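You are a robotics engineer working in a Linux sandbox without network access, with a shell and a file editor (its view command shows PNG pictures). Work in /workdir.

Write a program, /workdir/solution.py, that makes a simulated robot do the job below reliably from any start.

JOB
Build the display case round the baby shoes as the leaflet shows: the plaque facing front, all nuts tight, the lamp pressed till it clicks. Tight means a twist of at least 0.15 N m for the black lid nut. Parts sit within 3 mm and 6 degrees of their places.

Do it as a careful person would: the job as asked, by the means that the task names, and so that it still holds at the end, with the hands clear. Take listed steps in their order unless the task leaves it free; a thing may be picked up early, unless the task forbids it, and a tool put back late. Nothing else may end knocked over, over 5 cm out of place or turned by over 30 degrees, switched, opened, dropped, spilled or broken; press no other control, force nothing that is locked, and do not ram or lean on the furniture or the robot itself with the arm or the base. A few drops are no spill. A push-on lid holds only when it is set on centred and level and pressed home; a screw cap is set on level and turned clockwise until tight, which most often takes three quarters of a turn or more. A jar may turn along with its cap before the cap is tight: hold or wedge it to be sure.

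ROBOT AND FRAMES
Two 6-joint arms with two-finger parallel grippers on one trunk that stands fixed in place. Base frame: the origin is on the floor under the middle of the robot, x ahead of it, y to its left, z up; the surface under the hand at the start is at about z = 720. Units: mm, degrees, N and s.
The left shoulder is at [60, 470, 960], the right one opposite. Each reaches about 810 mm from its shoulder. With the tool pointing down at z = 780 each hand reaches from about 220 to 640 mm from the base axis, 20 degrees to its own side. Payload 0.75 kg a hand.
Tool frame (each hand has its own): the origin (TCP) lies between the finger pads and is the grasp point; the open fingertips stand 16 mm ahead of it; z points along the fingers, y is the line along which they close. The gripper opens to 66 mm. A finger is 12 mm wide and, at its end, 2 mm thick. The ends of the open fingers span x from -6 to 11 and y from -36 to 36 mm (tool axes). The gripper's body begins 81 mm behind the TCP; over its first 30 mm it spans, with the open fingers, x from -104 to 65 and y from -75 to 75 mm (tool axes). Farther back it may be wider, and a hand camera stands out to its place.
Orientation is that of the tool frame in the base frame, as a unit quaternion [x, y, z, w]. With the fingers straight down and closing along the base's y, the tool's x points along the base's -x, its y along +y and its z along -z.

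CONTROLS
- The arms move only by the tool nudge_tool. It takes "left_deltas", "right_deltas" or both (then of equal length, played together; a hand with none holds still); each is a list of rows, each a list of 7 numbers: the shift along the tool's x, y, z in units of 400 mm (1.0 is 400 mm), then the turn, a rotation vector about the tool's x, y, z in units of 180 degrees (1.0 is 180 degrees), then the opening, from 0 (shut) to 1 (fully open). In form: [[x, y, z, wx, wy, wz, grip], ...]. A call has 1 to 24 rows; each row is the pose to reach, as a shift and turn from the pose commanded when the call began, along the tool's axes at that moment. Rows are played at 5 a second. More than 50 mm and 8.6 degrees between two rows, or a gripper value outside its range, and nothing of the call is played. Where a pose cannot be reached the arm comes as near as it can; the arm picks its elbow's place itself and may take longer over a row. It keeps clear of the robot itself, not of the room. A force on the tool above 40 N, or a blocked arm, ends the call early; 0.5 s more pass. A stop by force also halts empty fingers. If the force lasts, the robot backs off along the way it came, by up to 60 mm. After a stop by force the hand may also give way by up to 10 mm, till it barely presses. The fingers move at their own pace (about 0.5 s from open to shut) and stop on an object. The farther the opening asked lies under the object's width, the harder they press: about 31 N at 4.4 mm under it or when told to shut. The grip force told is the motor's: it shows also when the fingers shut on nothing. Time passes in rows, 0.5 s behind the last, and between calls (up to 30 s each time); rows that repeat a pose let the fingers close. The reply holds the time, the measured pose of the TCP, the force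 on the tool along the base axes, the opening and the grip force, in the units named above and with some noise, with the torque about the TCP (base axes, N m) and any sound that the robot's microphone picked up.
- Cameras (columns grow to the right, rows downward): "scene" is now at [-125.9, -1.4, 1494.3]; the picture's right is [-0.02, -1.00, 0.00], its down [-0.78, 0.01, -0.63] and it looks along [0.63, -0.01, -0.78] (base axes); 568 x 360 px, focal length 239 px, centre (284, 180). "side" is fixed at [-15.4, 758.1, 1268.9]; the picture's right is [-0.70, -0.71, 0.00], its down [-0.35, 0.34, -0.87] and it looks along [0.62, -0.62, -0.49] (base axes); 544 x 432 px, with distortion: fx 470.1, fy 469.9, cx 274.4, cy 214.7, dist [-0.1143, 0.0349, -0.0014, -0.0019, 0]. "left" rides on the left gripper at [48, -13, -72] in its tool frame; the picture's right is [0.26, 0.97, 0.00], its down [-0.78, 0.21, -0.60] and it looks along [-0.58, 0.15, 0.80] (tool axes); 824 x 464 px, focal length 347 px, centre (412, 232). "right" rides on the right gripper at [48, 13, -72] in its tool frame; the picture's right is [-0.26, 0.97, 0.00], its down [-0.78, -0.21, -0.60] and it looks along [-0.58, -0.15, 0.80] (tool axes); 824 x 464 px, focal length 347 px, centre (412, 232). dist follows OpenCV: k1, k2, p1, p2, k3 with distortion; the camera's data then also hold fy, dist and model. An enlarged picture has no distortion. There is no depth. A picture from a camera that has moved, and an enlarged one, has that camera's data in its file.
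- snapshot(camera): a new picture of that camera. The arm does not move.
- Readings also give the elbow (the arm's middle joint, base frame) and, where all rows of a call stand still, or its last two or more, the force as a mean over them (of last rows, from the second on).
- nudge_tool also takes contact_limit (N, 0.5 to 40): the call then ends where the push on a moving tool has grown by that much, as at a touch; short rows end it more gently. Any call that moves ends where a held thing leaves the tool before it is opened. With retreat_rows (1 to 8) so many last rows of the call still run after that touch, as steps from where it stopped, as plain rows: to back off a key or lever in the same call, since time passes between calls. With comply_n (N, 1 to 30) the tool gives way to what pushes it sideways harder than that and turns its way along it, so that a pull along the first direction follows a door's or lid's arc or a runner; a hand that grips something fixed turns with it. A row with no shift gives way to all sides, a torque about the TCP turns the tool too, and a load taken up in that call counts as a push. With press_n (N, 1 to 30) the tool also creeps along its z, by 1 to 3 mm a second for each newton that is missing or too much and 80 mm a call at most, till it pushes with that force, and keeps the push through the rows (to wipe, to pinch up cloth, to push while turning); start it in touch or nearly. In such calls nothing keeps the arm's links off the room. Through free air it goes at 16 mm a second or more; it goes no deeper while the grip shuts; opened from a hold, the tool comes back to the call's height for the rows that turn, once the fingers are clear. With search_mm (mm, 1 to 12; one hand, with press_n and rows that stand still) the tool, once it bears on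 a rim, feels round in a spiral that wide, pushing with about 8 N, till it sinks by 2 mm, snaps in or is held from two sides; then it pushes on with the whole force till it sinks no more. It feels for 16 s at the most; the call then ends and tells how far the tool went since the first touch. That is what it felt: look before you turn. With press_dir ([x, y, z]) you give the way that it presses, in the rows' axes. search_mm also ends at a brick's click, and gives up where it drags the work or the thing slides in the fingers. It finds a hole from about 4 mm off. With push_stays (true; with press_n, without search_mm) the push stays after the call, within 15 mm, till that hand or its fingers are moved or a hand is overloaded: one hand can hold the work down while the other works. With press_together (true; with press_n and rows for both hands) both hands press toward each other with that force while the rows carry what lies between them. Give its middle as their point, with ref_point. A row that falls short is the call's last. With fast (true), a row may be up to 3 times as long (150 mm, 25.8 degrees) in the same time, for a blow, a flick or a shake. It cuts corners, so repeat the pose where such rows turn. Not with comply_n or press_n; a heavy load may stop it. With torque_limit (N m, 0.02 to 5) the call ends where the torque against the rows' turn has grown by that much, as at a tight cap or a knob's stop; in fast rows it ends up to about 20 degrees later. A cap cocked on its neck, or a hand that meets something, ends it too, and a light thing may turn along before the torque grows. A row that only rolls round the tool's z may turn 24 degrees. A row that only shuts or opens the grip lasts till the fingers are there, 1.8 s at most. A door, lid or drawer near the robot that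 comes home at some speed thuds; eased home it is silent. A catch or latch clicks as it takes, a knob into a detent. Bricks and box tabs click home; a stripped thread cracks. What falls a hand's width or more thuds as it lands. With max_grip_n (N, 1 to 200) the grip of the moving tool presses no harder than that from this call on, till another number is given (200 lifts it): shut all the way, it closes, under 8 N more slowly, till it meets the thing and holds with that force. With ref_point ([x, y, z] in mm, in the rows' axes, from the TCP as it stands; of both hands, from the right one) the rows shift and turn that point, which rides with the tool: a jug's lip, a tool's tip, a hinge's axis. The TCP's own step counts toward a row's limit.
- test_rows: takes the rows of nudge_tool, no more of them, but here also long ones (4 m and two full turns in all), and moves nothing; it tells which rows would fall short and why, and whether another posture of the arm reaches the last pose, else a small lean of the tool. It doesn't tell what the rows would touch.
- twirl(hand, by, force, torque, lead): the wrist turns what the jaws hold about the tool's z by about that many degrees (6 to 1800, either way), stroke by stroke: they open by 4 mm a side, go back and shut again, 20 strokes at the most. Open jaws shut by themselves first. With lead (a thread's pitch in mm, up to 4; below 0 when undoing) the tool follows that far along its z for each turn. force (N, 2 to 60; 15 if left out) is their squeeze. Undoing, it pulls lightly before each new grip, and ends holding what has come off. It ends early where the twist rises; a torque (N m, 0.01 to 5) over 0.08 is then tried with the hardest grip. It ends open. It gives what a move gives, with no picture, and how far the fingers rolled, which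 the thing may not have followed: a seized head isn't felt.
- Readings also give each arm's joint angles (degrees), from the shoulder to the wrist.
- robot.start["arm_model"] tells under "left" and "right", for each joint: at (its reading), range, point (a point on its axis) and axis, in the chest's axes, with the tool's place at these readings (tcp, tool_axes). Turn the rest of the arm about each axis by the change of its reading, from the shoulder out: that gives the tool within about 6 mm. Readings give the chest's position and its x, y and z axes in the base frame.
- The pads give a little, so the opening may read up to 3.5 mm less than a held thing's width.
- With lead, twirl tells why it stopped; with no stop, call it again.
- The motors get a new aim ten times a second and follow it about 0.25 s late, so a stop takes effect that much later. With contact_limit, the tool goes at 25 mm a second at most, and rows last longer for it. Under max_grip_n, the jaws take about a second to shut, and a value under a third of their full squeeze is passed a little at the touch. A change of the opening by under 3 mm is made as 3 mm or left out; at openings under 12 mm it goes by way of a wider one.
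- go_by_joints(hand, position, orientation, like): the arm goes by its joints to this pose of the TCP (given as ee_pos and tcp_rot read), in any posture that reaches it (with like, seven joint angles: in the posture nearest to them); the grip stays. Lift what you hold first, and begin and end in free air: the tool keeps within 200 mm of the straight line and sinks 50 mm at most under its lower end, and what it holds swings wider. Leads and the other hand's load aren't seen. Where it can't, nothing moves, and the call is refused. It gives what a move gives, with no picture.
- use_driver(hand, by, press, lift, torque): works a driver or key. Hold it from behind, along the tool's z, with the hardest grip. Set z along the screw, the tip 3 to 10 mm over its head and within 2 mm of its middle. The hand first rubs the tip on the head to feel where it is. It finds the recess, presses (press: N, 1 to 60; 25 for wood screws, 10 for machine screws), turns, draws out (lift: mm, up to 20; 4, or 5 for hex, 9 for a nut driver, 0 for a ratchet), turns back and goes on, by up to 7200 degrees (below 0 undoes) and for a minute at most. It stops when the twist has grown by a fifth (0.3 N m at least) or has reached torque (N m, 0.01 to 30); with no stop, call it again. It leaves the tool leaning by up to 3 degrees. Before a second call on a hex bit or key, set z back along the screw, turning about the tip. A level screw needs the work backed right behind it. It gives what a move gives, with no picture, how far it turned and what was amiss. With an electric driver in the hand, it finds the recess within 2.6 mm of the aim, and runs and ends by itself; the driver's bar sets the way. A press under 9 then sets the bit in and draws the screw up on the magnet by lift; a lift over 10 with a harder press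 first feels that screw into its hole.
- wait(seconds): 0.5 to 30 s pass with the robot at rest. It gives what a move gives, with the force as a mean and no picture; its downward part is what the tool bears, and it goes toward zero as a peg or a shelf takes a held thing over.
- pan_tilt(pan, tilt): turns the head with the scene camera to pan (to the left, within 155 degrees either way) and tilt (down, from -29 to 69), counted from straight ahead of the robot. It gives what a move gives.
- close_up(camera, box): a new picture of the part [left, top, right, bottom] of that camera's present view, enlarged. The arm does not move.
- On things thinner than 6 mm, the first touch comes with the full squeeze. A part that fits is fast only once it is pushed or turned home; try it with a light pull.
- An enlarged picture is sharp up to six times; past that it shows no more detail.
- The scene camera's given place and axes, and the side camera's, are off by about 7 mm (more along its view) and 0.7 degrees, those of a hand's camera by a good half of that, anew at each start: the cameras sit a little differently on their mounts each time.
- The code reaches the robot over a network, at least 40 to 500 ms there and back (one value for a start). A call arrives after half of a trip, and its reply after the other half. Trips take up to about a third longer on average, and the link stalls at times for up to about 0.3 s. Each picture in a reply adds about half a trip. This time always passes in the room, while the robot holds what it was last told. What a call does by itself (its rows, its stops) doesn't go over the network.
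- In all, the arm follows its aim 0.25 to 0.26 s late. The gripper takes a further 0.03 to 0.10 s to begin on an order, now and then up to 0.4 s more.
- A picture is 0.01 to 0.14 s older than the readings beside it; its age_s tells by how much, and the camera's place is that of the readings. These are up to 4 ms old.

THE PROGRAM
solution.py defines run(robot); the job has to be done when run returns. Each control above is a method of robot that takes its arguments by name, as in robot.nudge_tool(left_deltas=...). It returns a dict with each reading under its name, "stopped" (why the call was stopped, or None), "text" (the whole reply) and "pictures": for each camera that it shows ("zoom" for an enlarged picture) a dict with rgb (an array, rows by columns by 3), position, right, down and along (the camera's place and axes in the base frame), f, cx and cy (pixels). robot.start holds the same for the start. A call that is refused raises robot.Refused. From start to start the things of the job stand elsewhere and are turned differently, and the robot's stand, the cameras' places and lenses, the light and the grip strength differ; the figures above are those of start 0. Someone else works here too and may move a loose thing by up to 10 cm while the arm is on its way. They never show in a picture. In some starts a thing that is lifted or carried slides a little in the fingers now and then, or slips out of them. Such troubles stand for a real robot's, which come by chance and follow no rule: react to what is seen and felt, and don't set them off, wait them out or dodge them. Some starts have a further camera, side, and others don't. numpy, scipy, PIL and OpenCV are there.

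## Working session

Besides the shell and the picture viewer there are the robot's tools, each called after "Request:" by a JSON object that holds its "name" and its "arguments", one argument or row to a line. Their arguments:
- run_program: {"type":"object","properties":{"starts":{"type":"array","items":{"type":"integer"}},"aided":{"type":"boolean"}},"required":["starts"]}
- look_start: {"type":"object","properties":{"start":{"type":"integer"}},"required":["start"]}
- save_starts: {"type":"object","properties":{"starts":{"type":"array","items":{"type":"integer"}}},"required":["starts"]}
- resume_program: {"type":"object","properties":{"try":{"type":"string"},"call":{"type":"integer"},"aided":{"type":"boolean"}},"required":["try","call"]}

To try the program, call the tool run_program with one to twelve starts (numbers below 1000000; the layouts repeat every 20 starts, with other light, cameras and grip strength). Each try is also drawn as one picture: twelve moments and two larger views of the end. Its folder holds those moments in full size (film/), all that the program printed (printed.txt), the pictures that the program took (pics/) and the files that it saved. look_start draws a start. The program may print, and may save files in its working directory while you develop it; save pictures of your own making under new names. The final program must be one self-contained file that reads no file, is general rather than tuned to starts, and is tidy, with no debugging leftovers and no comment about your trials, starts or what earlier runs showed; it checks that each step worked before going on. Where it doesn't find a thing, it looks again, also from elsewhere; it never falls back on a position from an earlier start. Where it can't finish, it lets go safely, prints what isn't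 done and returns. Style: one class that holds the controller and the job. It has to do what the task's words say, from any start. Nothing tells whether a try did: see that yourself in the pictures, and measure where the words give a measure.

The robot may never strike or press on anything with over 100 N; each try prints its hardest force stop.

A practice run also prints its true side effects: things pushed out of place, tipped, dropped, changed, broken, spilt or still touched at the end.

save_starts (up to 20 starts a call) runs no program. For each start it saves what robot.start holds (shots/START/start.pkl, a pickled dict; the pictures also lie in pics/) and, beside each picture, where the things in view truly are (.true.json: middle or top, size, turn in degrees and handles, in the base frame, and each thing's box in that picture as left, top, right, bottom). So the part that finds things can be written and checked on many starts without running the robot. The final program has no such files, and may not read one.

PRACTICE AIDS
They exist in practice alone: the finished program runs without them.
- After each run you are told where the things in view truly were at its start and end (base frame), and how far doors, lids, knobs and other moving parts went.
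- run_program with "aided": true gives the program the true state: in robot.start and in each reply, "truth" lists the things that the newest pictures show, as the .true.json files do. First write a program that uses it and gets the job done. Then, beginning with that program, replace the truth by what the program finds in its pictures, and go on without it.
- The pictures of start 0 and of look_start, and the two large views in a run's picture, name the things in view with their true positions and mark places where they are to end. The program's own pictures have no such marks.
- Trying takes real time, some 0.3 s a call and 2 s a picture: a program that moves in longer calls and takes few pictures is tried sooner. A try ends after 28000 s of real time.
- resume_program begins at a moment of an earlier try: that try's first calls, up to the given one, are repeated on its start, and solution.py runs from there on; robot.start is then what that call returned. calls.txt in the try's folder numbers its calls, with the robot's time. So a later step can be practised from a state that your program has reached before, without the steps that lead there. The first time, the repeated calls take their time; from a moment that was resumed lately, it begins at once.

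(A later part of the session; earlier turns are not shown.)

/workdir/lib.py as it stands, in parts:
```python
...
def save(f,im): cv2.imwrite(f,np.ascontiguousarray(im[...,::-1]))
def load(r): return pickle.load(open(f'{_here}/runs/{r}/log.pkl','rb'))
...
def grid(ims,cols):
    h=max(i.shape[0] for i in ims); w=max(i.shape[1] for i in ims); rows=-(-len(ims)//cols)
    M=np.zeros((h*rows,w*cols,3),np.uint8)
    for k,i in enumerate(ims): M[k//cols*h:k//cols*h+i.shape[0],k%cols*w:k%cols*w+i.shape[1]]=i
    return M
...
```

View /workdir/start0/pics/000_scene.png

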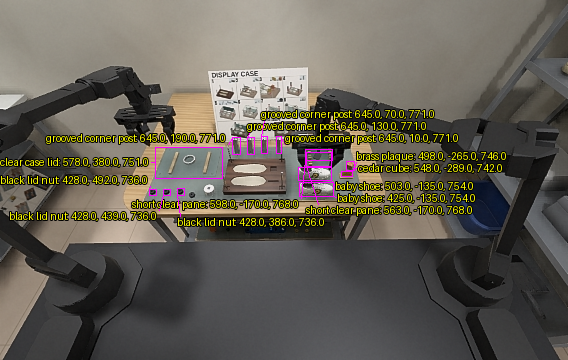

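```bash
cd /workdir && for f in lib.py m0.py exp_common.py kin.py dev.py t8.py t10.py solution.py; do echo "#### $f"; cat $f; done; ls runs/007_start17 runs/007_start17/pics | head -30; ls shots/0 shots/0/pics
```

```text
#### lib.py
import glob,os
_here=os.path.dirname(os.path.abspath(__file__))
for _f in sorted(glob.glob(_here+'/src/[a-e]_*.py')): exec(compile(open(_f).read(),_f,'exec'))
import pickle
np.set_printoptions(precision=2,suppress=True,linewidth=200)
def mkview(p,mask=None):
    R=np.array([p['right'],p['down'],p['along']],float).T; u,_,v=np.linalg.svd(R)
    return Record(image=p['rgb'],f=p['f'],centre=np.array([p['cx'],p['cy']])-.5,pose=frame(p['position'],u@v),mask=mask)
def save(f,im): cv2.imwrite(f,np.ascontiguousarray(im[...,::-1]))
def load(r): return pickle.load(open(f'{_here}/runs/{r}/log.pkl','rb'))
def overlay(view,items,scale=1,im=None):
    im=cv2.resize(view.image,None,fx=scale,fy=scale,interpolation=cv2.INTER_CUBIC) if im is None else im
    for it in items:
        model,pose=it[:2]; boxes=it[2] if len(it)>2 else []; col=it[3] if len(it)>3 else (0,255,0)
        s=visible_samples(view,model,pose,boxes,4/scale)
        for u in ((s.pixels+.5)*scale-.5).round().astype(int): im[u[1],u[0]]=col
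    return im
def grid(ims,cols):
    h=max(i.shape[0] for i in ims); w=max(i.shape[1] for i in ims); rows=-(-len(ims)//cols)
    M=np.zeros((h*rows,w*cols,3),np.uint8)
    for k,i in enumerate(ims): M[k//cols*h:k//cols*h+i.shape[0],k%cols*w:k%cols*w+i.shape[1]]=i
    return M
def bundle(fn,g,names,obs,iters=4,reach=3,faint=4,prior=3.0,verbose=True,spacing=9):
    """obs: list of dict(view,pose(obj->cam),boxes,sig(6 or None), optional args); refines g[names] and poses"""
    g=dict(g); n=len(names)
    for it in range(iters):
        A=np.eye(n)/prior**2; b=np.zeros(n); back=[]; allr=[]
        cache={}
        for o in obs:
            key=o.get('args',())
            if key not in cache: cache[key]=(fn(g,*key),[fn({**g,k:g[k]+.01},*key) for k in names])
            M,Ms=cache[key]
            v=o['view']; s=visible_samples(v,M,o['pose'],o.get('boxes',[]),spacing)
            if len(s.points)<3: continue
            rc=reach[min(it,len(reach)-1)] if isinstance(reach,list) else reach
            off,w=edge_candidates(v,s,rc,faint)
            near=w*np.exp(-.5*(off/(rc/2.5))**2); k=near.argmax(1); r=off[np.arange(len(k)),k]; w=near.max(1)*s.weights
            t=np.linalg.norm(s.points-M[s.row,:3],axis=1)/np.linalg.norm(M[s.row,3:6]-M[s.row,:3],axis=1)
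            f=lambda P,T:np.sum((project(v,apply(T,P))-s.pixels)*s.normals,1)
            Jg=np.stack([f(m[s.row,:3]+(m[s.row,3:6]-m[s.row,:3])*t[:,None],o['pose'])/.01 for m in Ms],1)
            w=w/.4**2; allr.append((r,w,s.row))
            A+=Jg.T*w@Jg; b+=Jg.T@(w*r)
            if o.get('sig') is not None:
                Jp=np.stack([f(s.points,nudged(o['pose'],e*.01))/.01 for e in np.eye(6)],1)
                P=np.linalg.inv(Jp.T*w@Jp+np.diag(1/np.array(o['sig'],float)**2)); C=Jg.T*w@Jp; bp=Jp.T@(w*r)
                A-=C@P@C.T; b-=C@P@bp; back.append((o,P,C,bp))
        dg=np.linalg.solve(A,b)
        for k,dd in zip(names,dg): g[k]+=dd
        for o,P,C,bp in back: o['pose']=nudged(o['pose'],P@(bp-C.T@dg))
        r=np.concatenate([a[0] for a in allr]); w=np.concatenate([a[1] for a in allr])
        if verbose: print('rms',np.sqrt(np.sum(w*r*r)/w.sum()).round(3),'w',(w.mean()*.16).round(2),'step',np.abs(dg).max().round(3))
    sd=np.sqrt(np.diag(np.linalg.inv(A)))
    if verbose: print(', '.join(f'{k}={g[k]:.2f}'+(f'(+-{s:.2f})' if s>.1 else '') for k,s in zip(names,sd)))
    return g
def joint_bundle(build,x0,sig,obs,reaches,faint=4,spacing=9,verbose=True):
    """build(x,o)->(model,pose); x prior N(x0,sig)"""
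    x0=np.array(x0,float); x=x0.copy(); sig=np.array(sig,float); n=len(x)
    for rc in reaches:
        A=np.diag(1/sig**2); b=(x0-x)/sig**2; R=[];W=[]
        for o in obs:
            M,T=build(x,o); v=o['view']; s=visible_samples(v,M,T,o.get('boxes',[]),spacing)
            if len(s.points)<3: continue
            off,w=edge_candidates(v,s,rc,faint)
            near=w*np.exp(-.5*(off/(rc/2.))**2); k=near.argmax(1); r=off[np.arange(len(k)),k]; w=near.max(1)*s.weights/max(.4,rc/6)**2
            t=np.linalg.norm(s.points-M[s.row,:3],axis=1)/np.linalg.norm(M[s.row,3:6]-M[s.row,:3],axis=1)
            J=np.zeros((len(r),n))
            for j in o.get('uses',range(n)):
                xx=x.copy(); xx[j]+=.01; m,T2=build(xx,o)
                J[:,j]=np.sum((project(v,apply(T2,m[s.row,:3]+(m[s.row,3:6]-m[s.row,:3])*t[:,None]))-s.pixels)*s.normals,1)/.01
            A+=J.T*w@J; b+=J.T@(w*r); R.append(r);W.append(w*max(.4,rc/6)**2)
        x=x+np.linalg.solve(A,b); R=np.concatenate(R);W=np.concatenate(W)
    if verbose: print('reach',rc,'rms',np.sqrt(np.sum(W*R*R)/W.sum()).round(3),'w',W.mean().round(2))
    return x,np.sqrt(np.diag(np.linalg.inv(A)))
#### m0.py
from lib import *
G0=dict(w1=16.1,w2=20.2,w3=27.05,w4=24.2,w5=17.4,y0=96.7,y1=86.2,y2=75.8,y3=11,y4=-16.3,y5=-33.1,y6=-45,sx=32,H=20,pr=21.3,cr=25.6,cx=28,cy=-71,sw=5.3,sl=41.5,slx=-36,sly=-71,rr=2.5,tr=3,rt=93,th=79,px=70,py=105)
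def basemodel(g):
    g=Record(**g); side=np.array([[0,g.y6],[g.w5,g.y5],[g.w4,g.y4],[g.w3,g.y3],[g.w2,g.y2],[g.w1,g.y1],[0,g.y0]])
    sole=np.vstack([side,side[-2:0:-1]*[-1,1]])
    out=np.array([[85,116],[81,120],[-81,120],[-85,116],[-85,-116],[-81,-120],[81,-120],[85,-116]])
    o=prism(out,-g.H,0,REDDISH); o=o[np.linalg.norm(o[:,:3]-o[:,3:6],axis=1)>30]
    m=[o]+[rim(sole+[s*g.sx,0],0,DARK) for s in(1,-1)]+[rim(rectangle(g.cr,g.cr,g.cx,g.cy),0),rim(rectangle(g.sw,g.sl,g.slx,g.sly),0,BRIGHT)]
    for a in(1,-1):
        for b in(1,-1):
            m+=[rim(rectangle(g.pr,g.pr,a*g.px,b*g.py),0),prism(circle(g.rr,a*g.px,b*g.py),5,g.th-2)[48:],prism(circle(g.tr,a*g.px,b*g.py),g.th+1,g.rt-2)[48:]]
    return np.vstack(m)
def darkmask(im):
    m=(cv2.GaussianBlur(im,(0,0),1.5).max(2)<0.30*np.percentile(im.max(2),80)).astype(np.uint8)
    m=cv2.morphologyEx(m,cv2.MORPH_OPEN,np.ones((15,15),np.uint8))
    n,l,st,_=cv2.connectedComponentsWithStats(m); m=(st[:,4]>8000)[l]&(l>0)
    return cv2.dilate(m.astype(np.uint8),np.ones((13,13),np.uint8))>0
OFF={17:(-150,-100),11:(-100,-100),15:(-100,-100),6:(-50,-150)}
SH={'left':np.array([60,470,960.]),'right':np.array([60,-470,960.])}
def readpose(r,h): return frame(r[h+'_ee_pos'],Rotation.from_quat(r[h+'_tcp_rot']).as_matrix())
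def campred(h,X0,q,e): return nudged(forward(SH[h],q,e)@X0,e[36:]*SEAT_ERRORS[6])
def calib(h,X0,data):
    e=np.zeros(42); W=np.array([.5,.5,.5,.15,.15,.15])
    f=lambda e:np.concatenate([step_between(campred(h,X0,q,e)@shift(z=150),C@shift(z=150))/W for q,C in data])
    for it in range(3):
        r=f(e); J=np.stack([(f(e+.001*a)-r)/.001 for a in np.eye(42)],1); e=e-np.linalg.solve(J.T@J+np.eye(42),J.T@r+e)
    return e
def views7():
    E=pickle.load(open('E.pkl','rb')); d=load('007_start17'); V={}
    for i,s in enumerate(d['shots']):
        h=s['cam']
        if h not in SH: continue
        X0,e=E[17,h]; v=mkview(s); v.pose=campred(h,X0,backward(SH[h],v.pose@inverse(X0)),e); v.mask=darkmask(s['rgb']) if h=='right' or i<56 else None; V[i]=v
    return V
def cross(gw,gd):
    q=[(10,gw/2),(10,10),(gw/2,10),(gw/2,10-gd),(-gw/2,10-gd)]
    return np.array([p for k in range(4) for p in (np.array(q)@np.linalg.matrix_power([[0,1],[-1,0]],k))])
#### exp_common.py
import numpy as np, time, pickle, os
from scipy.spatial.transform import Rotation as Rot
def down(yaw,pitch=0): return Rot.from_euler('z',yaw,degrees=True)*Rot.from_euler('y',-pitch,degrees=True)*Rot.from_quat([0,1,0,0])
class X:
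    def __init__(s,robot):
        s.r=robot; s.log=[]; s.last=robot.start; s.shots=[]; s.n=0
        s.cmd={h:(np.array(robot.start[h+'_ee_pos'],float),Rot.from_quat(robot.start[h+'_tcp_rot'])) for h in ('left','right')}
        s.grip={'left':1.0,'right':1.0}
    def move(s,h,p,R,grip=None,step=25,hold=0,quiet=False,**kw):
        if grip is None: grip=s.grip[h]
        s.grip[h]=grip
        p0,R0=s.cmd[h]
        d=R0.inv().apply(np.array(p)-p0); w=(R0.inv()*R).as_rotvec(degrees=True)
        n=int(min(24-hold,max(1,np.ceil(np.linalg.norm(d)/step),np.ceil(np.linalg.norm(w)/7))))
        rows=[list(d*k/n/400)+list(w*k/n/180)+[grip] for k in range(1,n+1)]
        rows+= [rows[-1]]*hold
        r=s.r.nudge_tool(**{h+'_deltas':rows},**kw)
        s.cmd[h]=(np.array(p,float),R)
        s.note(h,r,quiet)
        return r
    def note(s,h,r,quiet=False):
        p,R=s.cmd[h]
        e=np.array(r[h+'_ee_pos'])-p; er=(Rot.from_quat(r[h+'_tcp_rot'])*R.inv()).as_rotvec(degrees=True)
        if not quiet: print(h,np.round(p,1),'err',np.round(e,1),np.round(er,2),'F',r[h+'_force'],'t',r['time_s'],r['stopped'],r[h+'_joint angles'])
        s.last=r
        s.log.append(dict({k:v for k,v in r.items() if k!='pictures'},hand=h,cmd=(p,R.as_matrix())))
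    def joints(s,h,p,R):
        r=s.r.go_by_joints(hand=h,position=list(map(float,p)),orientation=list(R.as_quat()))
        s.cmd[h]=(np.array(p,float),R); s.note(h,r); return r
    def shot(s,cam,box=None):
        r=s.r.snapshot(camera=cam) if box is None else s.r.close_up(camera=cam,box=box)
        s.n+=1
        pic=list(r['pictures'].values())[0]
        s.shots.append(dict(pic,cam=cam,box=box,n=s.n,reading={k:v for k,v in s.last.items() if k not in('pictures','truth')}))
        return pic
    def save(s):
        pickle.dump(dict(log=s.log,shots=s.shots,start={k:v for k,v in s.r.start.items()}),open('log.pkl','wb'))
#### kin.py
import numpy as np
from scipy.spatial.transform import Rotation as Rot
def rx(a): c,s=np.cos(a),np.sin(a); return np.array([[1,0,0],[0,c,-s],[0,s,c]])
def ry(a): c,s=np.cos(a),np.sin(a); return np.array([[c,0,s],[0,1,0],[-s,0,c]])
def rz(a): c,s=np.cos(a),np.sin(a); return np.array([[c,-s,0],[s,c,0],[0,0,1]])
L1=np.hypot(300,60); A1=np.arctan2(60,300); L2=300.; L3=199.7
SH={'left':np.array([60,470,960.]),'right':np.array([60,-470,960.])}
def fk(h,q):
    R=rz(q[0])@ry(q[1]); p=SH[h]+R@np.array([60,0,300.])
    R=R@ry(q[2]); p=p+R[:,2]*L2
    R=R@rz(q[3])@ry(q[4])@rz(q[5]); p=p+R[:,2]*L3
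    T=np.eye(4); T[:3,:3]=R; T[:3,3]=p; return T
def ik(h,T):
    w=T[:3,3]-T[:3,2]*L3-SH[h]; d=np.linalg.norm(w)
    c=(d*d-L1*L1-L2*L2)/(2*L1*L2)
    if abs(c)>1: return None
    e=np.arccos(c); q0=np.arctan2(w[1],w[0])
    q1=np.arctan2(np.hypot(w[0],w[1]),w[2])-np.arctan2(L2*np.sin(e),L1+L2*c)-A1; q2=e+A1
    M=(rz(q0)@ry(q1+q2)).T@T[:3,:3]
    return np.array([q0,q1,q2,np.arctan2(M[1,2],M[0,2]),np.arccos(np.clip(M[2,2],-1,1)),np.arctan2(M[2,1],-M[2,0])])
def pose(p,R):
    T=np.eye(4); T[:3,:3]=R.as_matrix() if hasattr(R,'as_matrix') else R; T[:3,3]=p; return T
def readpose(r,h): return pose(r[h+'_ee_pos'],Rot.from_quat(r[h+'_tcp_rot']))
#### dev.py
import numpy as np, cv2, pickle
from kin import *
np.set_printoptions(precision=2,suppress=True,linewidth=200)
def campose(p): 
    R=np.array([p['right'],p['down'],p['along']],float).T
    u,_,v=np.linalg.svd(R); return pose(p['position'],u@v)
def proj(p,P,C=None):
    C=campose(p) if C is None else C
    c=(np.asarray(P,float)-C[:3,3])@C[:3,:3]
    return np.stack([p['f']*c[...,0]/c[...,2]+p['cx']-.5,p['f']*c[...,1]/c[...,2]+p['cy']-.5],-1)
def unproj(p,uv,z,C=None):
    C=campose(p) if C is None else C
    uv=np.asarray(uv,float)
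    d=np.stack([(uv[...,0]+.5-p['cx'])/p['f'],(uv[...,1]+.5-p['cy'])/p['f'],np.ones(uv.shape[:-1])],-1)@C[:3,:3].T
    return C[:3,3]+d*((z-C[2,3])/d[...,2])[...,None]
def rect(pics,o,ex,ey,w,h,s,Cs=None,grid=10):
    "o: centre; ex: picture right; ey: picture down"
    u,v=np.meshgrid((np.arange(int(w*s))-w*s/2)/s,(np.arange(int(h*s))-h*s/2)/s)
    P=np.array(o,float)+u[...,None]*np.array(ex)+v[...,None]*np.array(ey)
    out=np.zeros(u.shape+(3,),np.uint8)
    for i,p in enumerate(pics):
        m=proj(p,P,None if Cs is None else Cs[i]).astype(np.float32)
        im=cv2.remap(p['rgb'],m[...,0],m[...,1],cv2.INTER_CUBIC)
        ok=(m[...,0]>1)&(m[...,1]>1)&(m[...,0]<p['rgb'].shape[1]-2)&(m[...,1]<p['rgb'].shape[0]-2)
        out[ok]=im[ok]
    if grid:
        for g in range(-int(w/2//grid),int(w/2//grid)+1):
            for k in range(-int(h/2//grid),int(h/2//grid)+1):
                c=(int(w*s/2+g*grid*s),int(h*s/2+k*grid*s)); cv2.circle(out,c,1,(0,255,255) if g%5 or k%5 else (255,0,0),-1)
            if g%2==0: cv2.putText(out,str(g*grid),(int(w*s/2+g*grid*s)-10,12),0,.4,(255,255,0))
        for k in range(-int(h/2//grid),int(h/2//grid)+1):
            if k%2==0: cv2.putText(out,str(k*grid),(2,int(h*s/2+k*grid*s)+4),0,.4,(255,255,0))
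    return out
def save(f,im): cv2.imwrite(f,np.ascontiguousarray(im[...,::-1]))
def load(r): return pickle.load(open(f'runs/{r}/log.pkl','rb'))
#### t8.py
from m0 import *
D=pickle.load(open('/tmp/D.pkl','rb'))
E={k:calib(k[1],X0,[(q/DEG,C) for q,C,_ in rows]) for k,(X0,rows) in D.items()}
pickle.dump({k:(D[k][0],E[k]) for k in E},open('E.pkl','wb'))
MN={k:E[k][36:]*SEAT_ERRORS[6] for k in E}
F=dict(ax=7.5,ay=.2,bx=-2,by=.3,cx=7.5,cy=1.2,ox=20,oy=28,ix=-21,iy=6,az=16)
def fing(g,gap):
    g=Record(**g); rows=[]
    for s in(1,-1):
        p=lambda x,y,z:np.array([x,s*(gap/2+y),z])
        A,B,C,O,I=p(g.ax,g.ay,g.az),p(g.bx,g.by,g.az),p(g.cx,g.cy,g.az),p(g.ox,g.oy,-40),p(g.ix,g.iy,-40)
        for a,b,inw in[(C+(O-C)*.03,C+(O-C)*.7,-s*Y),(B+(I-B)*.03,B+(I-B)*.9,s*Y),(A+(B-A)*.1,A+(B-A)*.9,s*Y)]:
            if gap<20 and inw@Y*s>0: continue
            rows.append(edges([a],[b],-inw,-inw,DARK,ALWAYS,DARK))
    m=np.vstack(rows); return m
# mean pictures per (start, hand, gap)
obs=[]
for st in(17,11,15,6):
    d=load(f'005_start{st}')
    for h in('left','right'):
        for gap in(66,33,0):
            sh=[s for s in d['shots'] if s['cam']==h and abs(s['reading'][h+'_finger_gap']-gap)<5]
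            v=mkview(sh[0]); v.image=np.mean([s['rgb'] for s in sh],0).astype(np.uint8)
            obs.append(dict(view=v,key=(st,h),args=(np.mean([s['reading'][h+'_finger_gap'] for s in sh]).round(1),)))
pickle.dump(obs,open('/tmp/fobs.pkl','wb'))
if __name__=='__main__':
    ims=[overlay(o['view'],[(fing(F,*o['args']),inverse(nudged(D[o['key']][0],MN[o['key']])))]) for o in obs[:6]]
    save('/tmp/a.png',grid([i[80:] for i in ims],3)); print(MN)
#### t10.py
from m0 import *
V=views7(); ims=[]
def solve(fn,g,places,idx,reaches,free=(1,1,.3,.2,.2,1),faint=4,show=None,crop=None):
    names=list(g); n=len(names); obs=[]
    for a,i in enumerate(idx):
        for j in (i,i+1):
            for b in range(len(places)): obs.append(dict(view=V[j],a=a,b=b,uses=list(range(n))+list(range(n+6*a,n+6*a+6))+list(range(n+6*len(idx)+6*b,n+6*len(idx)+6*b+6))))
    def build(x,o):
        cam=nudged(o['view'].pose@shift(z=150),x[n+6*o['a']:n+6*o['a']+6])@shift(z=-150); k=n+6*len(idx)+6*o['b']
        return fn(Record(**dict(zip(names,x)))),inverse(cam)@nudged(places[o['b']],x[k:k+6])
    x,sd=joint_bundle(build,np.r_[list(g.values()),np.zeros(6*len(idx)+6*len(places))],np.r_[[3]*n,np.tile([1,1,1,.2,.2,.2],len(idx)),np.tile(free,len(places))],obs,reaches,faint)
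    print({k:(round(a,2),round(b,2)) for k,a,b in zip(names,x.tolist(),sd.tolist())},x[n+6*len(idx):].reshape(-1,6))
    os_=[o for o in obs if o['view'] is V[show]]
    im=overlay(V[show],[build(x,o) for o in os_],2); u=(project(V[show],build(x,os_[0])[1][:3,3]+(0 if crop is None else build(x,os_[0])[1][:3,:3]@crop))*2).astype(int)
    im=np.pad(im,((300,300),(300,300),(0,0))); ims.append(im[u[1]+50:u[1]+550,u[0]+50:u[0]+550])
def post(g):
    top=cross(g.gw,g.gd); a,b,n=loop(top,81)
    return np.vstack([edges(a,b,Z,n,ANY),rim(circle(g.hr),81,BRIGHT),prism(rectangle(g.w,g.w),0,81)[8:]])
solve(post,dict(gw=5.2,gd=4,hr=3.5,w=20),[shift(495,y,730) for y in(-90,-30)],[44,46],[5,4,3,2,2,2],show=45,crop=[0,0,70])
solve(lambda g:np.vstack([prism(circle(g.r),0,g.h,DARK),rim(circle(g.hr),g.h,BRIGHT)]),dict(r=10.6,h=11,hr=3.2),[shift(278,y,730) for y in(286,339)],[56,58,60],[6,5,4,3,2,2],show=61)
def lid(g):
    o=prism(rectangle(170,240),0,g.t,ANY,True)[:8]
    return np.vstack([o,prism(circle(g.ro,sides=32),g.t,g.h,BRIGHT)[:32],prism(circle(g.ro,sides=32),g.t,g.h,ANY)[32:],rim(circle(g.ri,sides=32),g.h,BRIGHT)]+[patch(circle(g.hr,a*70,b*105,12),z,ANY) for a in(1,-1) for b in(1,-1) for z in (0,g.t)])
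solve(lid,dict(t=5,ro=24,ri=20,h=17,hr=4),[shift(428,280,742)],[48,50,52,54],[8,6,5,4,3,2,2],show=55,faint=2)
save('/tmp/a.png',grid(ims+[cv2.resize(V[i].image,None,fx=1,fy=1)[:,170:670] for i in (63,65,67)],3))
#### solution.py
import numpy as np
from scipy.spatial.transform import Rotation as Rot
def rx(a): c,s=np.cos(a),np.sin(a); return np.array([[1,0,0],[0,c,-s],[0,s,c]])
def ry(a): c,s=np.cos(a),np.sin(a); return np.array([[c,0,s],[0,1,0],[-s,0,c]])
def rz(a): c,s=np.cos(a),np.sin(a); return np.array([[c,-s,0],[s,c,0],[0,0,1]])
L1=np.hypot(300,60); A1=np.arctan2(60,300); L2=300.; L3=199.7
SH={'left':np.array([60,470,960.]),'right':np.array([60,-470,960.])}
def fk(h,q):
    R=rz(q[0])@ry(q[1]); p=SH[h]+R@np.array([60,0,300.])
    R=R@ry(q[2]); p=p+R[:,2]*L2
    R=R@rz(q[3])@ry(q[4])@rz(q[5]); p=p+R[:,2]*L3
    T=np.eye(4); T[:3,:3]=R; T[:3,3]=p; return T
def ik(h,T):
    w=T[:3,3]-T[:3,2]*L3-SH[h]; d=np.linalg.norm(w)
    c=(d*d-L1*L1-L2*L2)/(2*L1*L2)
    if abs(c)>1: return None
    e=np.arccos(c); q0=np.arctan2(w[1],w[0])
    q1=np.arctan2(np.hypot(w[0],w[1]),w[2])-np.arctan2(L2*np.sin(e),L1+L2*c)-A1; q2=e+A1
    M=(rz(q0)@ry(q1+q2)).T@T[:3,:3]
    return np.array([q0,q1,q2,np.arctan2(M[1,2],M[0,2]),np.arccos(np.clip(M[2,2],-1,1)),np.arctan2(M[2,1],-M[2,0])])
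def pose(p,R):
    T=np.eye(4); T[:3,:3]=R.as_matrix() if hasattr(R,'as_matrix') else R; T[:3,3]=p; return T
def readpose(r,h): return pose(r[h+'_ee_pos'],Rot.from_quat(r[h+'_tcp_rot']))
import numpy as np, time, pickle, os
from scipy.spatial.transform import Rotation as Rot
def down(yaw,pitch=0): return Rot.from_euler('z',yaw,degrees=True)*Rot.from_euler('y',-pitch,degrees=True)*Rot.from_quat([0,1,0,0])
class X:
    def __init__(s,robot):
        s.r=robot; s.log=[]; s.last=robot.start; s.shots=[]; s.n=0
        s.cmd={h:(np.array(robot.start[h+'_ee_pos'],float),Rot.from_quat(robot.start[h+'_tcp_rot'])) for h in ('left','right')}
        s.grip={'left':1.0,'right':1.0}
    def move(s,h,p,R,grip=None,step=25,hold=0,quiet=False,**kw):
        if grip is None: grip=s.grip[h]
        s.grip[h]=grip
        p0,R0=s.cmd[h]
        d=R0.inv().apply(np.array(p)-p0); w=(R0.inv()*R).as_rotvec(degrees=True)
        n=int(min(24-hold,max(1,np.ceil(np.linalg.norm(d)/step),np.ceil(np.linalg.norm(w)/7))))
        rows=[list(d*k/n/400)+list(w*k/n/180)+[grip] for k in range(1,n+1)]
        rows+= [rows[-1]]*hold
        r=s.r.nudge_tool(**{h+'_deltas':rows},**kw)
        s.cmd[h]=(np.array(p,float),R)
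        s.note(h,r,quiet)
        return r
    def note(s,h,r,quiet=False):
        p,R=s.cmd[h]
        e=np.array(r[h+'_ee_pos'])-p; er=(Rot.from_quat(r[h+'_tcp_rot'])*R.inv()).as_rotvec(degrees=True)
        if not quiet: print(h,np.round(p,1),'err',np.round(e,1),np.round(er,2),'F',r[h+'_force'],'t',r['time_s'],r['stopped'],r[h+'_joint angles'])
        s.last=r
        s.log.append(dict({k:v for k,v in r.items() if k!='pictures'},hand=h,cmd=(p,R.as_matrix())))
    def joints(s,h,p,R):
        r=s.r.go_by_joints(hand=h,position=list(map(float,p)),orientation=list(R.as_quat()))
        s.cmd[h]=(np.array(p,float),R); s.note(h,r); return r
    def shot(s,cam,box=None):
        r=s.r.snapshot(camera=cam) if box is None else s.r.close_up(camera=cam,box=box)
        s.n+=1
        pic=list(r['pictures'].values())[0]
        s.shots.append(dict(pic,cam=cam,box=box,n=s.n,reading={k:v for k,v in s.last.items() if k not in('pictures','truth')}))
        return pic
    def save(s):
        pickle.dump(dict(log=s.log,shots=s.shots,start={k:v for k,v in s.r.start.items()}),open('log.pkl','wb'))
def run(robot):
    x=X(robot); move=x.move
    def proj(pic,P):
        d=np.array(P)-pic['position']; z=d@pic['along']; return np.array([pic['f']*(d@pic['right'])/z+pic['cx'],pic['f']*(d@pic['down'])/z+pic['cy']])
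    def zoom(cam,P,w,h):
        pic=x.shot(cam); u=proj(pic,P); u=np.clip(u,[w/2,h/2],np.array(pic['rgb'].shape[1::-1])-[w/2,h/2]); x.shot(cam,[int(u[0]-w/2),int(u[1]-h/2),int(u[0]+w/2),int(u[1]+h/2)])
    x.joints('left',[300,520,1020],down(0))
    P=np.array([300,-60,920.])
    for yaw in (0,90,135):
        move('right',P,down(yaw,0),quiet=True,hold=2); zoom('scene',P+[0,0,70],142,90); zoom('side',P+[0,0,70],180,144)
    move('right',P,down(90,0),grip=0,quiet=True,hold=5); zoom('side',P+[0,0,20],90,72)
    move('right',P,down(0,0),grip=0,quiet=True,hold=5); zoom('side',P+[0,0,20],90,72)
    x.joints('right',[300,-520,1020],down(0))
    # close views of parts with the hand cameras
    def look(h,target,dist,yaw,pitch,z=3):
        R=down(yaw,pitch); s=1 if h=='left' else -1
        d=R.apply([-.25,.1*s,.96]); p=np.array(target)-d*dist-R.apply([48,-13*s,-72])
        pc,Rc=x.cmd[h]; move(h,[*(p+pc)[:2]/2,max(p[2],pc[2])+20],Rc*Rot.from_rotvec((Rc.inv()*R).as_rotvec()/2),quiet=True)
        move(h,p,R,grip=0.0,hold=4,quiet=True); x.shot(h)
        x.shot(h,[412-206,0,412+206,232])
    for yaw,pitch in[(0,0),(60,0),(120,0),(-60,0),(30,25),(90,25)]:
        look('right',[314,-235,750],230,yaw,pitch)
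    for yaw,pitch in[(0,0),(70,0),(-60,0),(30,30)]:
        look('right',[348,-365,750],190,yaw,pitch)
    for yaw,pitch in[(0,0),(90,0),(50,20),(90,30)]:
        look('right',[460,-270,780],220,yaw,pitch)
    for yaw,pitch in[(40,20),(60,35)]:
        look('right',[495,-90,800],180,yaw,pitch)
    x.joints('right',[300,-520,1020],down(0))
    for yaw,pitch in[(0,0),(-70,0),(60,0),(-30,30)]:
        look('left',[428,280,750],230,yaw,pitch)
    for yaw,pitch in[(0,0),(-70,0),(-40,25)]:
        look('left',[278,260,735],170,yaw,pitch)
    for yaw,pitch in[(0,0),(-70,0),(-60,25)]:
        look('left',[225,110,740],190,yaw,pitch)
    x.save()
runs/007_start17:
calls.txt
film
film.png
log.pkl
pics
printed.txt
solution.py

runs/007_start17/pics:
000_left.json
000_left.png
000_right.json
000_right.png
000_scene.json
000_scene.png
000_side.json
000_side.png
003_scene.json
003_scene.png
004_zoom.json
004_zoom.png
005_side.json
005_side.png
006_zoom.json
006_zoom.png
008_scene.json
008_scene.png
009_zoom.json
009_zoom.png
shots/0:
pics
start.pkl

shots/0/pics:
000_left.json
000_left.png
000_left.true.json
000_right.json
000_right.png
000_right.true.json
000_scene.json
000_scene.png
000_scene.true.json
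000_side.json
000_side.png
000_side.true.json
```

```bash
cd /workdir && cat > v1.py <<'E'
from m0 import *
d=load('007_start17')
S=d['shots']
print([(i,s['cam'],s['box'] is not None) for i,s in enumerate(S)][:16])
save('/tmp/a.png',grid([S[i]['rgb'] for i in (16,19,21,25,27,23)],2))
save('/tmp/b.png',grid([S[i]['rgb'] for i in (28,31,33,35,36,38,40,42)],2))
save('/tmp/c.png',grid([S[i]['rgb'] for i in (44,46,48,52,56,62,65,67)],2))
E
python3 v1.py; cat shots/0/pics/000_scene.true.json | head -c 3000
```

```text
[(0, 'scene', False), (1, 'scene', True), (2, 'side', False), (3, 'side', True), (4, 'scene', False), (5, 'scene', True), (6, 'side', False), (7, 'side', True), (8, 'scene', False), (9, 'scene', True), (10, 'side', False), (11, 'side', True), (12, 'side', False), (13, 'side', True), (14, 'side', False), (15, 'side', True)]
{"time_s": 0.0, "things": [{"name": "baby shoe", "centre": [503.0, -135.0, 754.0], "size": [131.0, 47.0, 47.0], "yaw": -90.0, "tilt": 0, "foot_top_z": [730.0, 778.0], "box": [298, 167, 331, 180]}, {"name": "baby shoe", "centre": [425.0, -135.0, 754.0], "size": [131.0, 47.0, 47.0], "yaw": -90.0, "tilt": 0, "foot_top_z": [730.0, 778.0], "box": [299, 182, 333, 196]}, {"name": "cedar cube", "centre": [548.0, -289.0, 742.0], "size": [24.0, 24.0, 24.0], "yaw": 58.0, "tilt": 0, "foot_top_z": [730.0, 754.0], "box": [346, 161, 354, 170]}, {"name": "brass plaque", "centre": [498.0, -265.0, 746.0], "size": [40.0, 4.0, 32.0], "yaw": -90.0, "tilt": 0, "foot_top_z": [730.0, 762.0], "box": [341, 171, 352, 176]}, {"name": "grooved corner post", "centre": [645.0, 190.0, 771.0], "size": [20.0, 20.0, 81.0], "yaw": -90.0, "tilt": 0, "foot_top_z": [730.0, 811.0], "box": [232, 137, 240, 154]}, {"name": "grooved corner post", "centre": [645.0, 130.0, 771.0], "size":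 [20.0, 20.0, 81.0], "yaw": -90.0, "tilt": 0, "foot_top_z": [730.0, 811.0], "box": [247, 137, 254, 154]}, {"name": "grooved corner post", "centre": [645.0, 70.0, 771.0], "size": [20.0, 20.0, 81.0], "yaw": -90.0, "tilt": 0, "foot_top_z": [730.0, 811.0], "box": [261, 136, 267, 153]}, {"name": "grooved corner post", "centre": [645.0, 10.0, 771.0], "size": [20.0, 20.0, 81.0], "yaw": -90.0, "tilt": 0, "foot_top_z": [730.0, 811.0], "box": [276, 136, 281, 153]}, {"name": "green back panel", "centre": [668.0, -170.0, 768.0], "size": [197.0, 4.0, 75.0], "yaw": -90.0, "tilt": 0, "foot_top_z": [730.0, 805.0]}, {"name": "long clear pane", "centre": [633.0, -170.0, 768.0], "size": [197.0, 4.0, 75.0], "yaw": -90.0, "tilt": 0, "foot_top_z": [730.0, 805.0]}, {"name": "short clear pane", "centre": [598.0, -170.0, 768.0], "size": [127.0, 4.0, 75.0], "yaw": -90.0, "tilt": 0, "foot_top_z": [730.0, 805.0], "box": [305, 149, 332, 160]}, {"name": "short clear pane", "centre": [563.0, -170.0, 768.0], "size": [127.0, 4.0, 75.0], "yaw": -90.0, "tilt": 0, "foot_top_z": [730.0, 805.0], "box": [306, 152, 331, 166]}, {"name": "clear case lid", "centre": [578.0, 380.0, 751.0], "size": [240.0, 170.0, 17.0], "yaw": -90.0, "tilt": 0, "foot_top_z": [742.0, 759.0], "box": [155, 147, 222, 178]}, {"name": "black lid nut", "centre": [428.0, 492.0, 736.0], "size": [22.0, 21.0, 11.0], "yaw": -90.0, "tilt": 0, "foot_top_z": [730.0, 741.0], "box": [149, 189, 156, 195]}, {"name": "black lid nut", "centre": [428.0, 439.0, 736.0], "size": [22.0, 21.0, 11.0], "yaw": -90.0, "tilt": 0, "foot_top_z": [730.0, 741.0], "box": [163, 189, 170, 195]}, {"name": "black lid nut", "centre": [428.0, 386.0, 736.0], "size": [22.0, 21.0, 11.0], "yaw": -90.0, "tilt": 0, "foot_top_z": [730.0, 741.0], "box": [177, 188, 184, 195]}]}
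```

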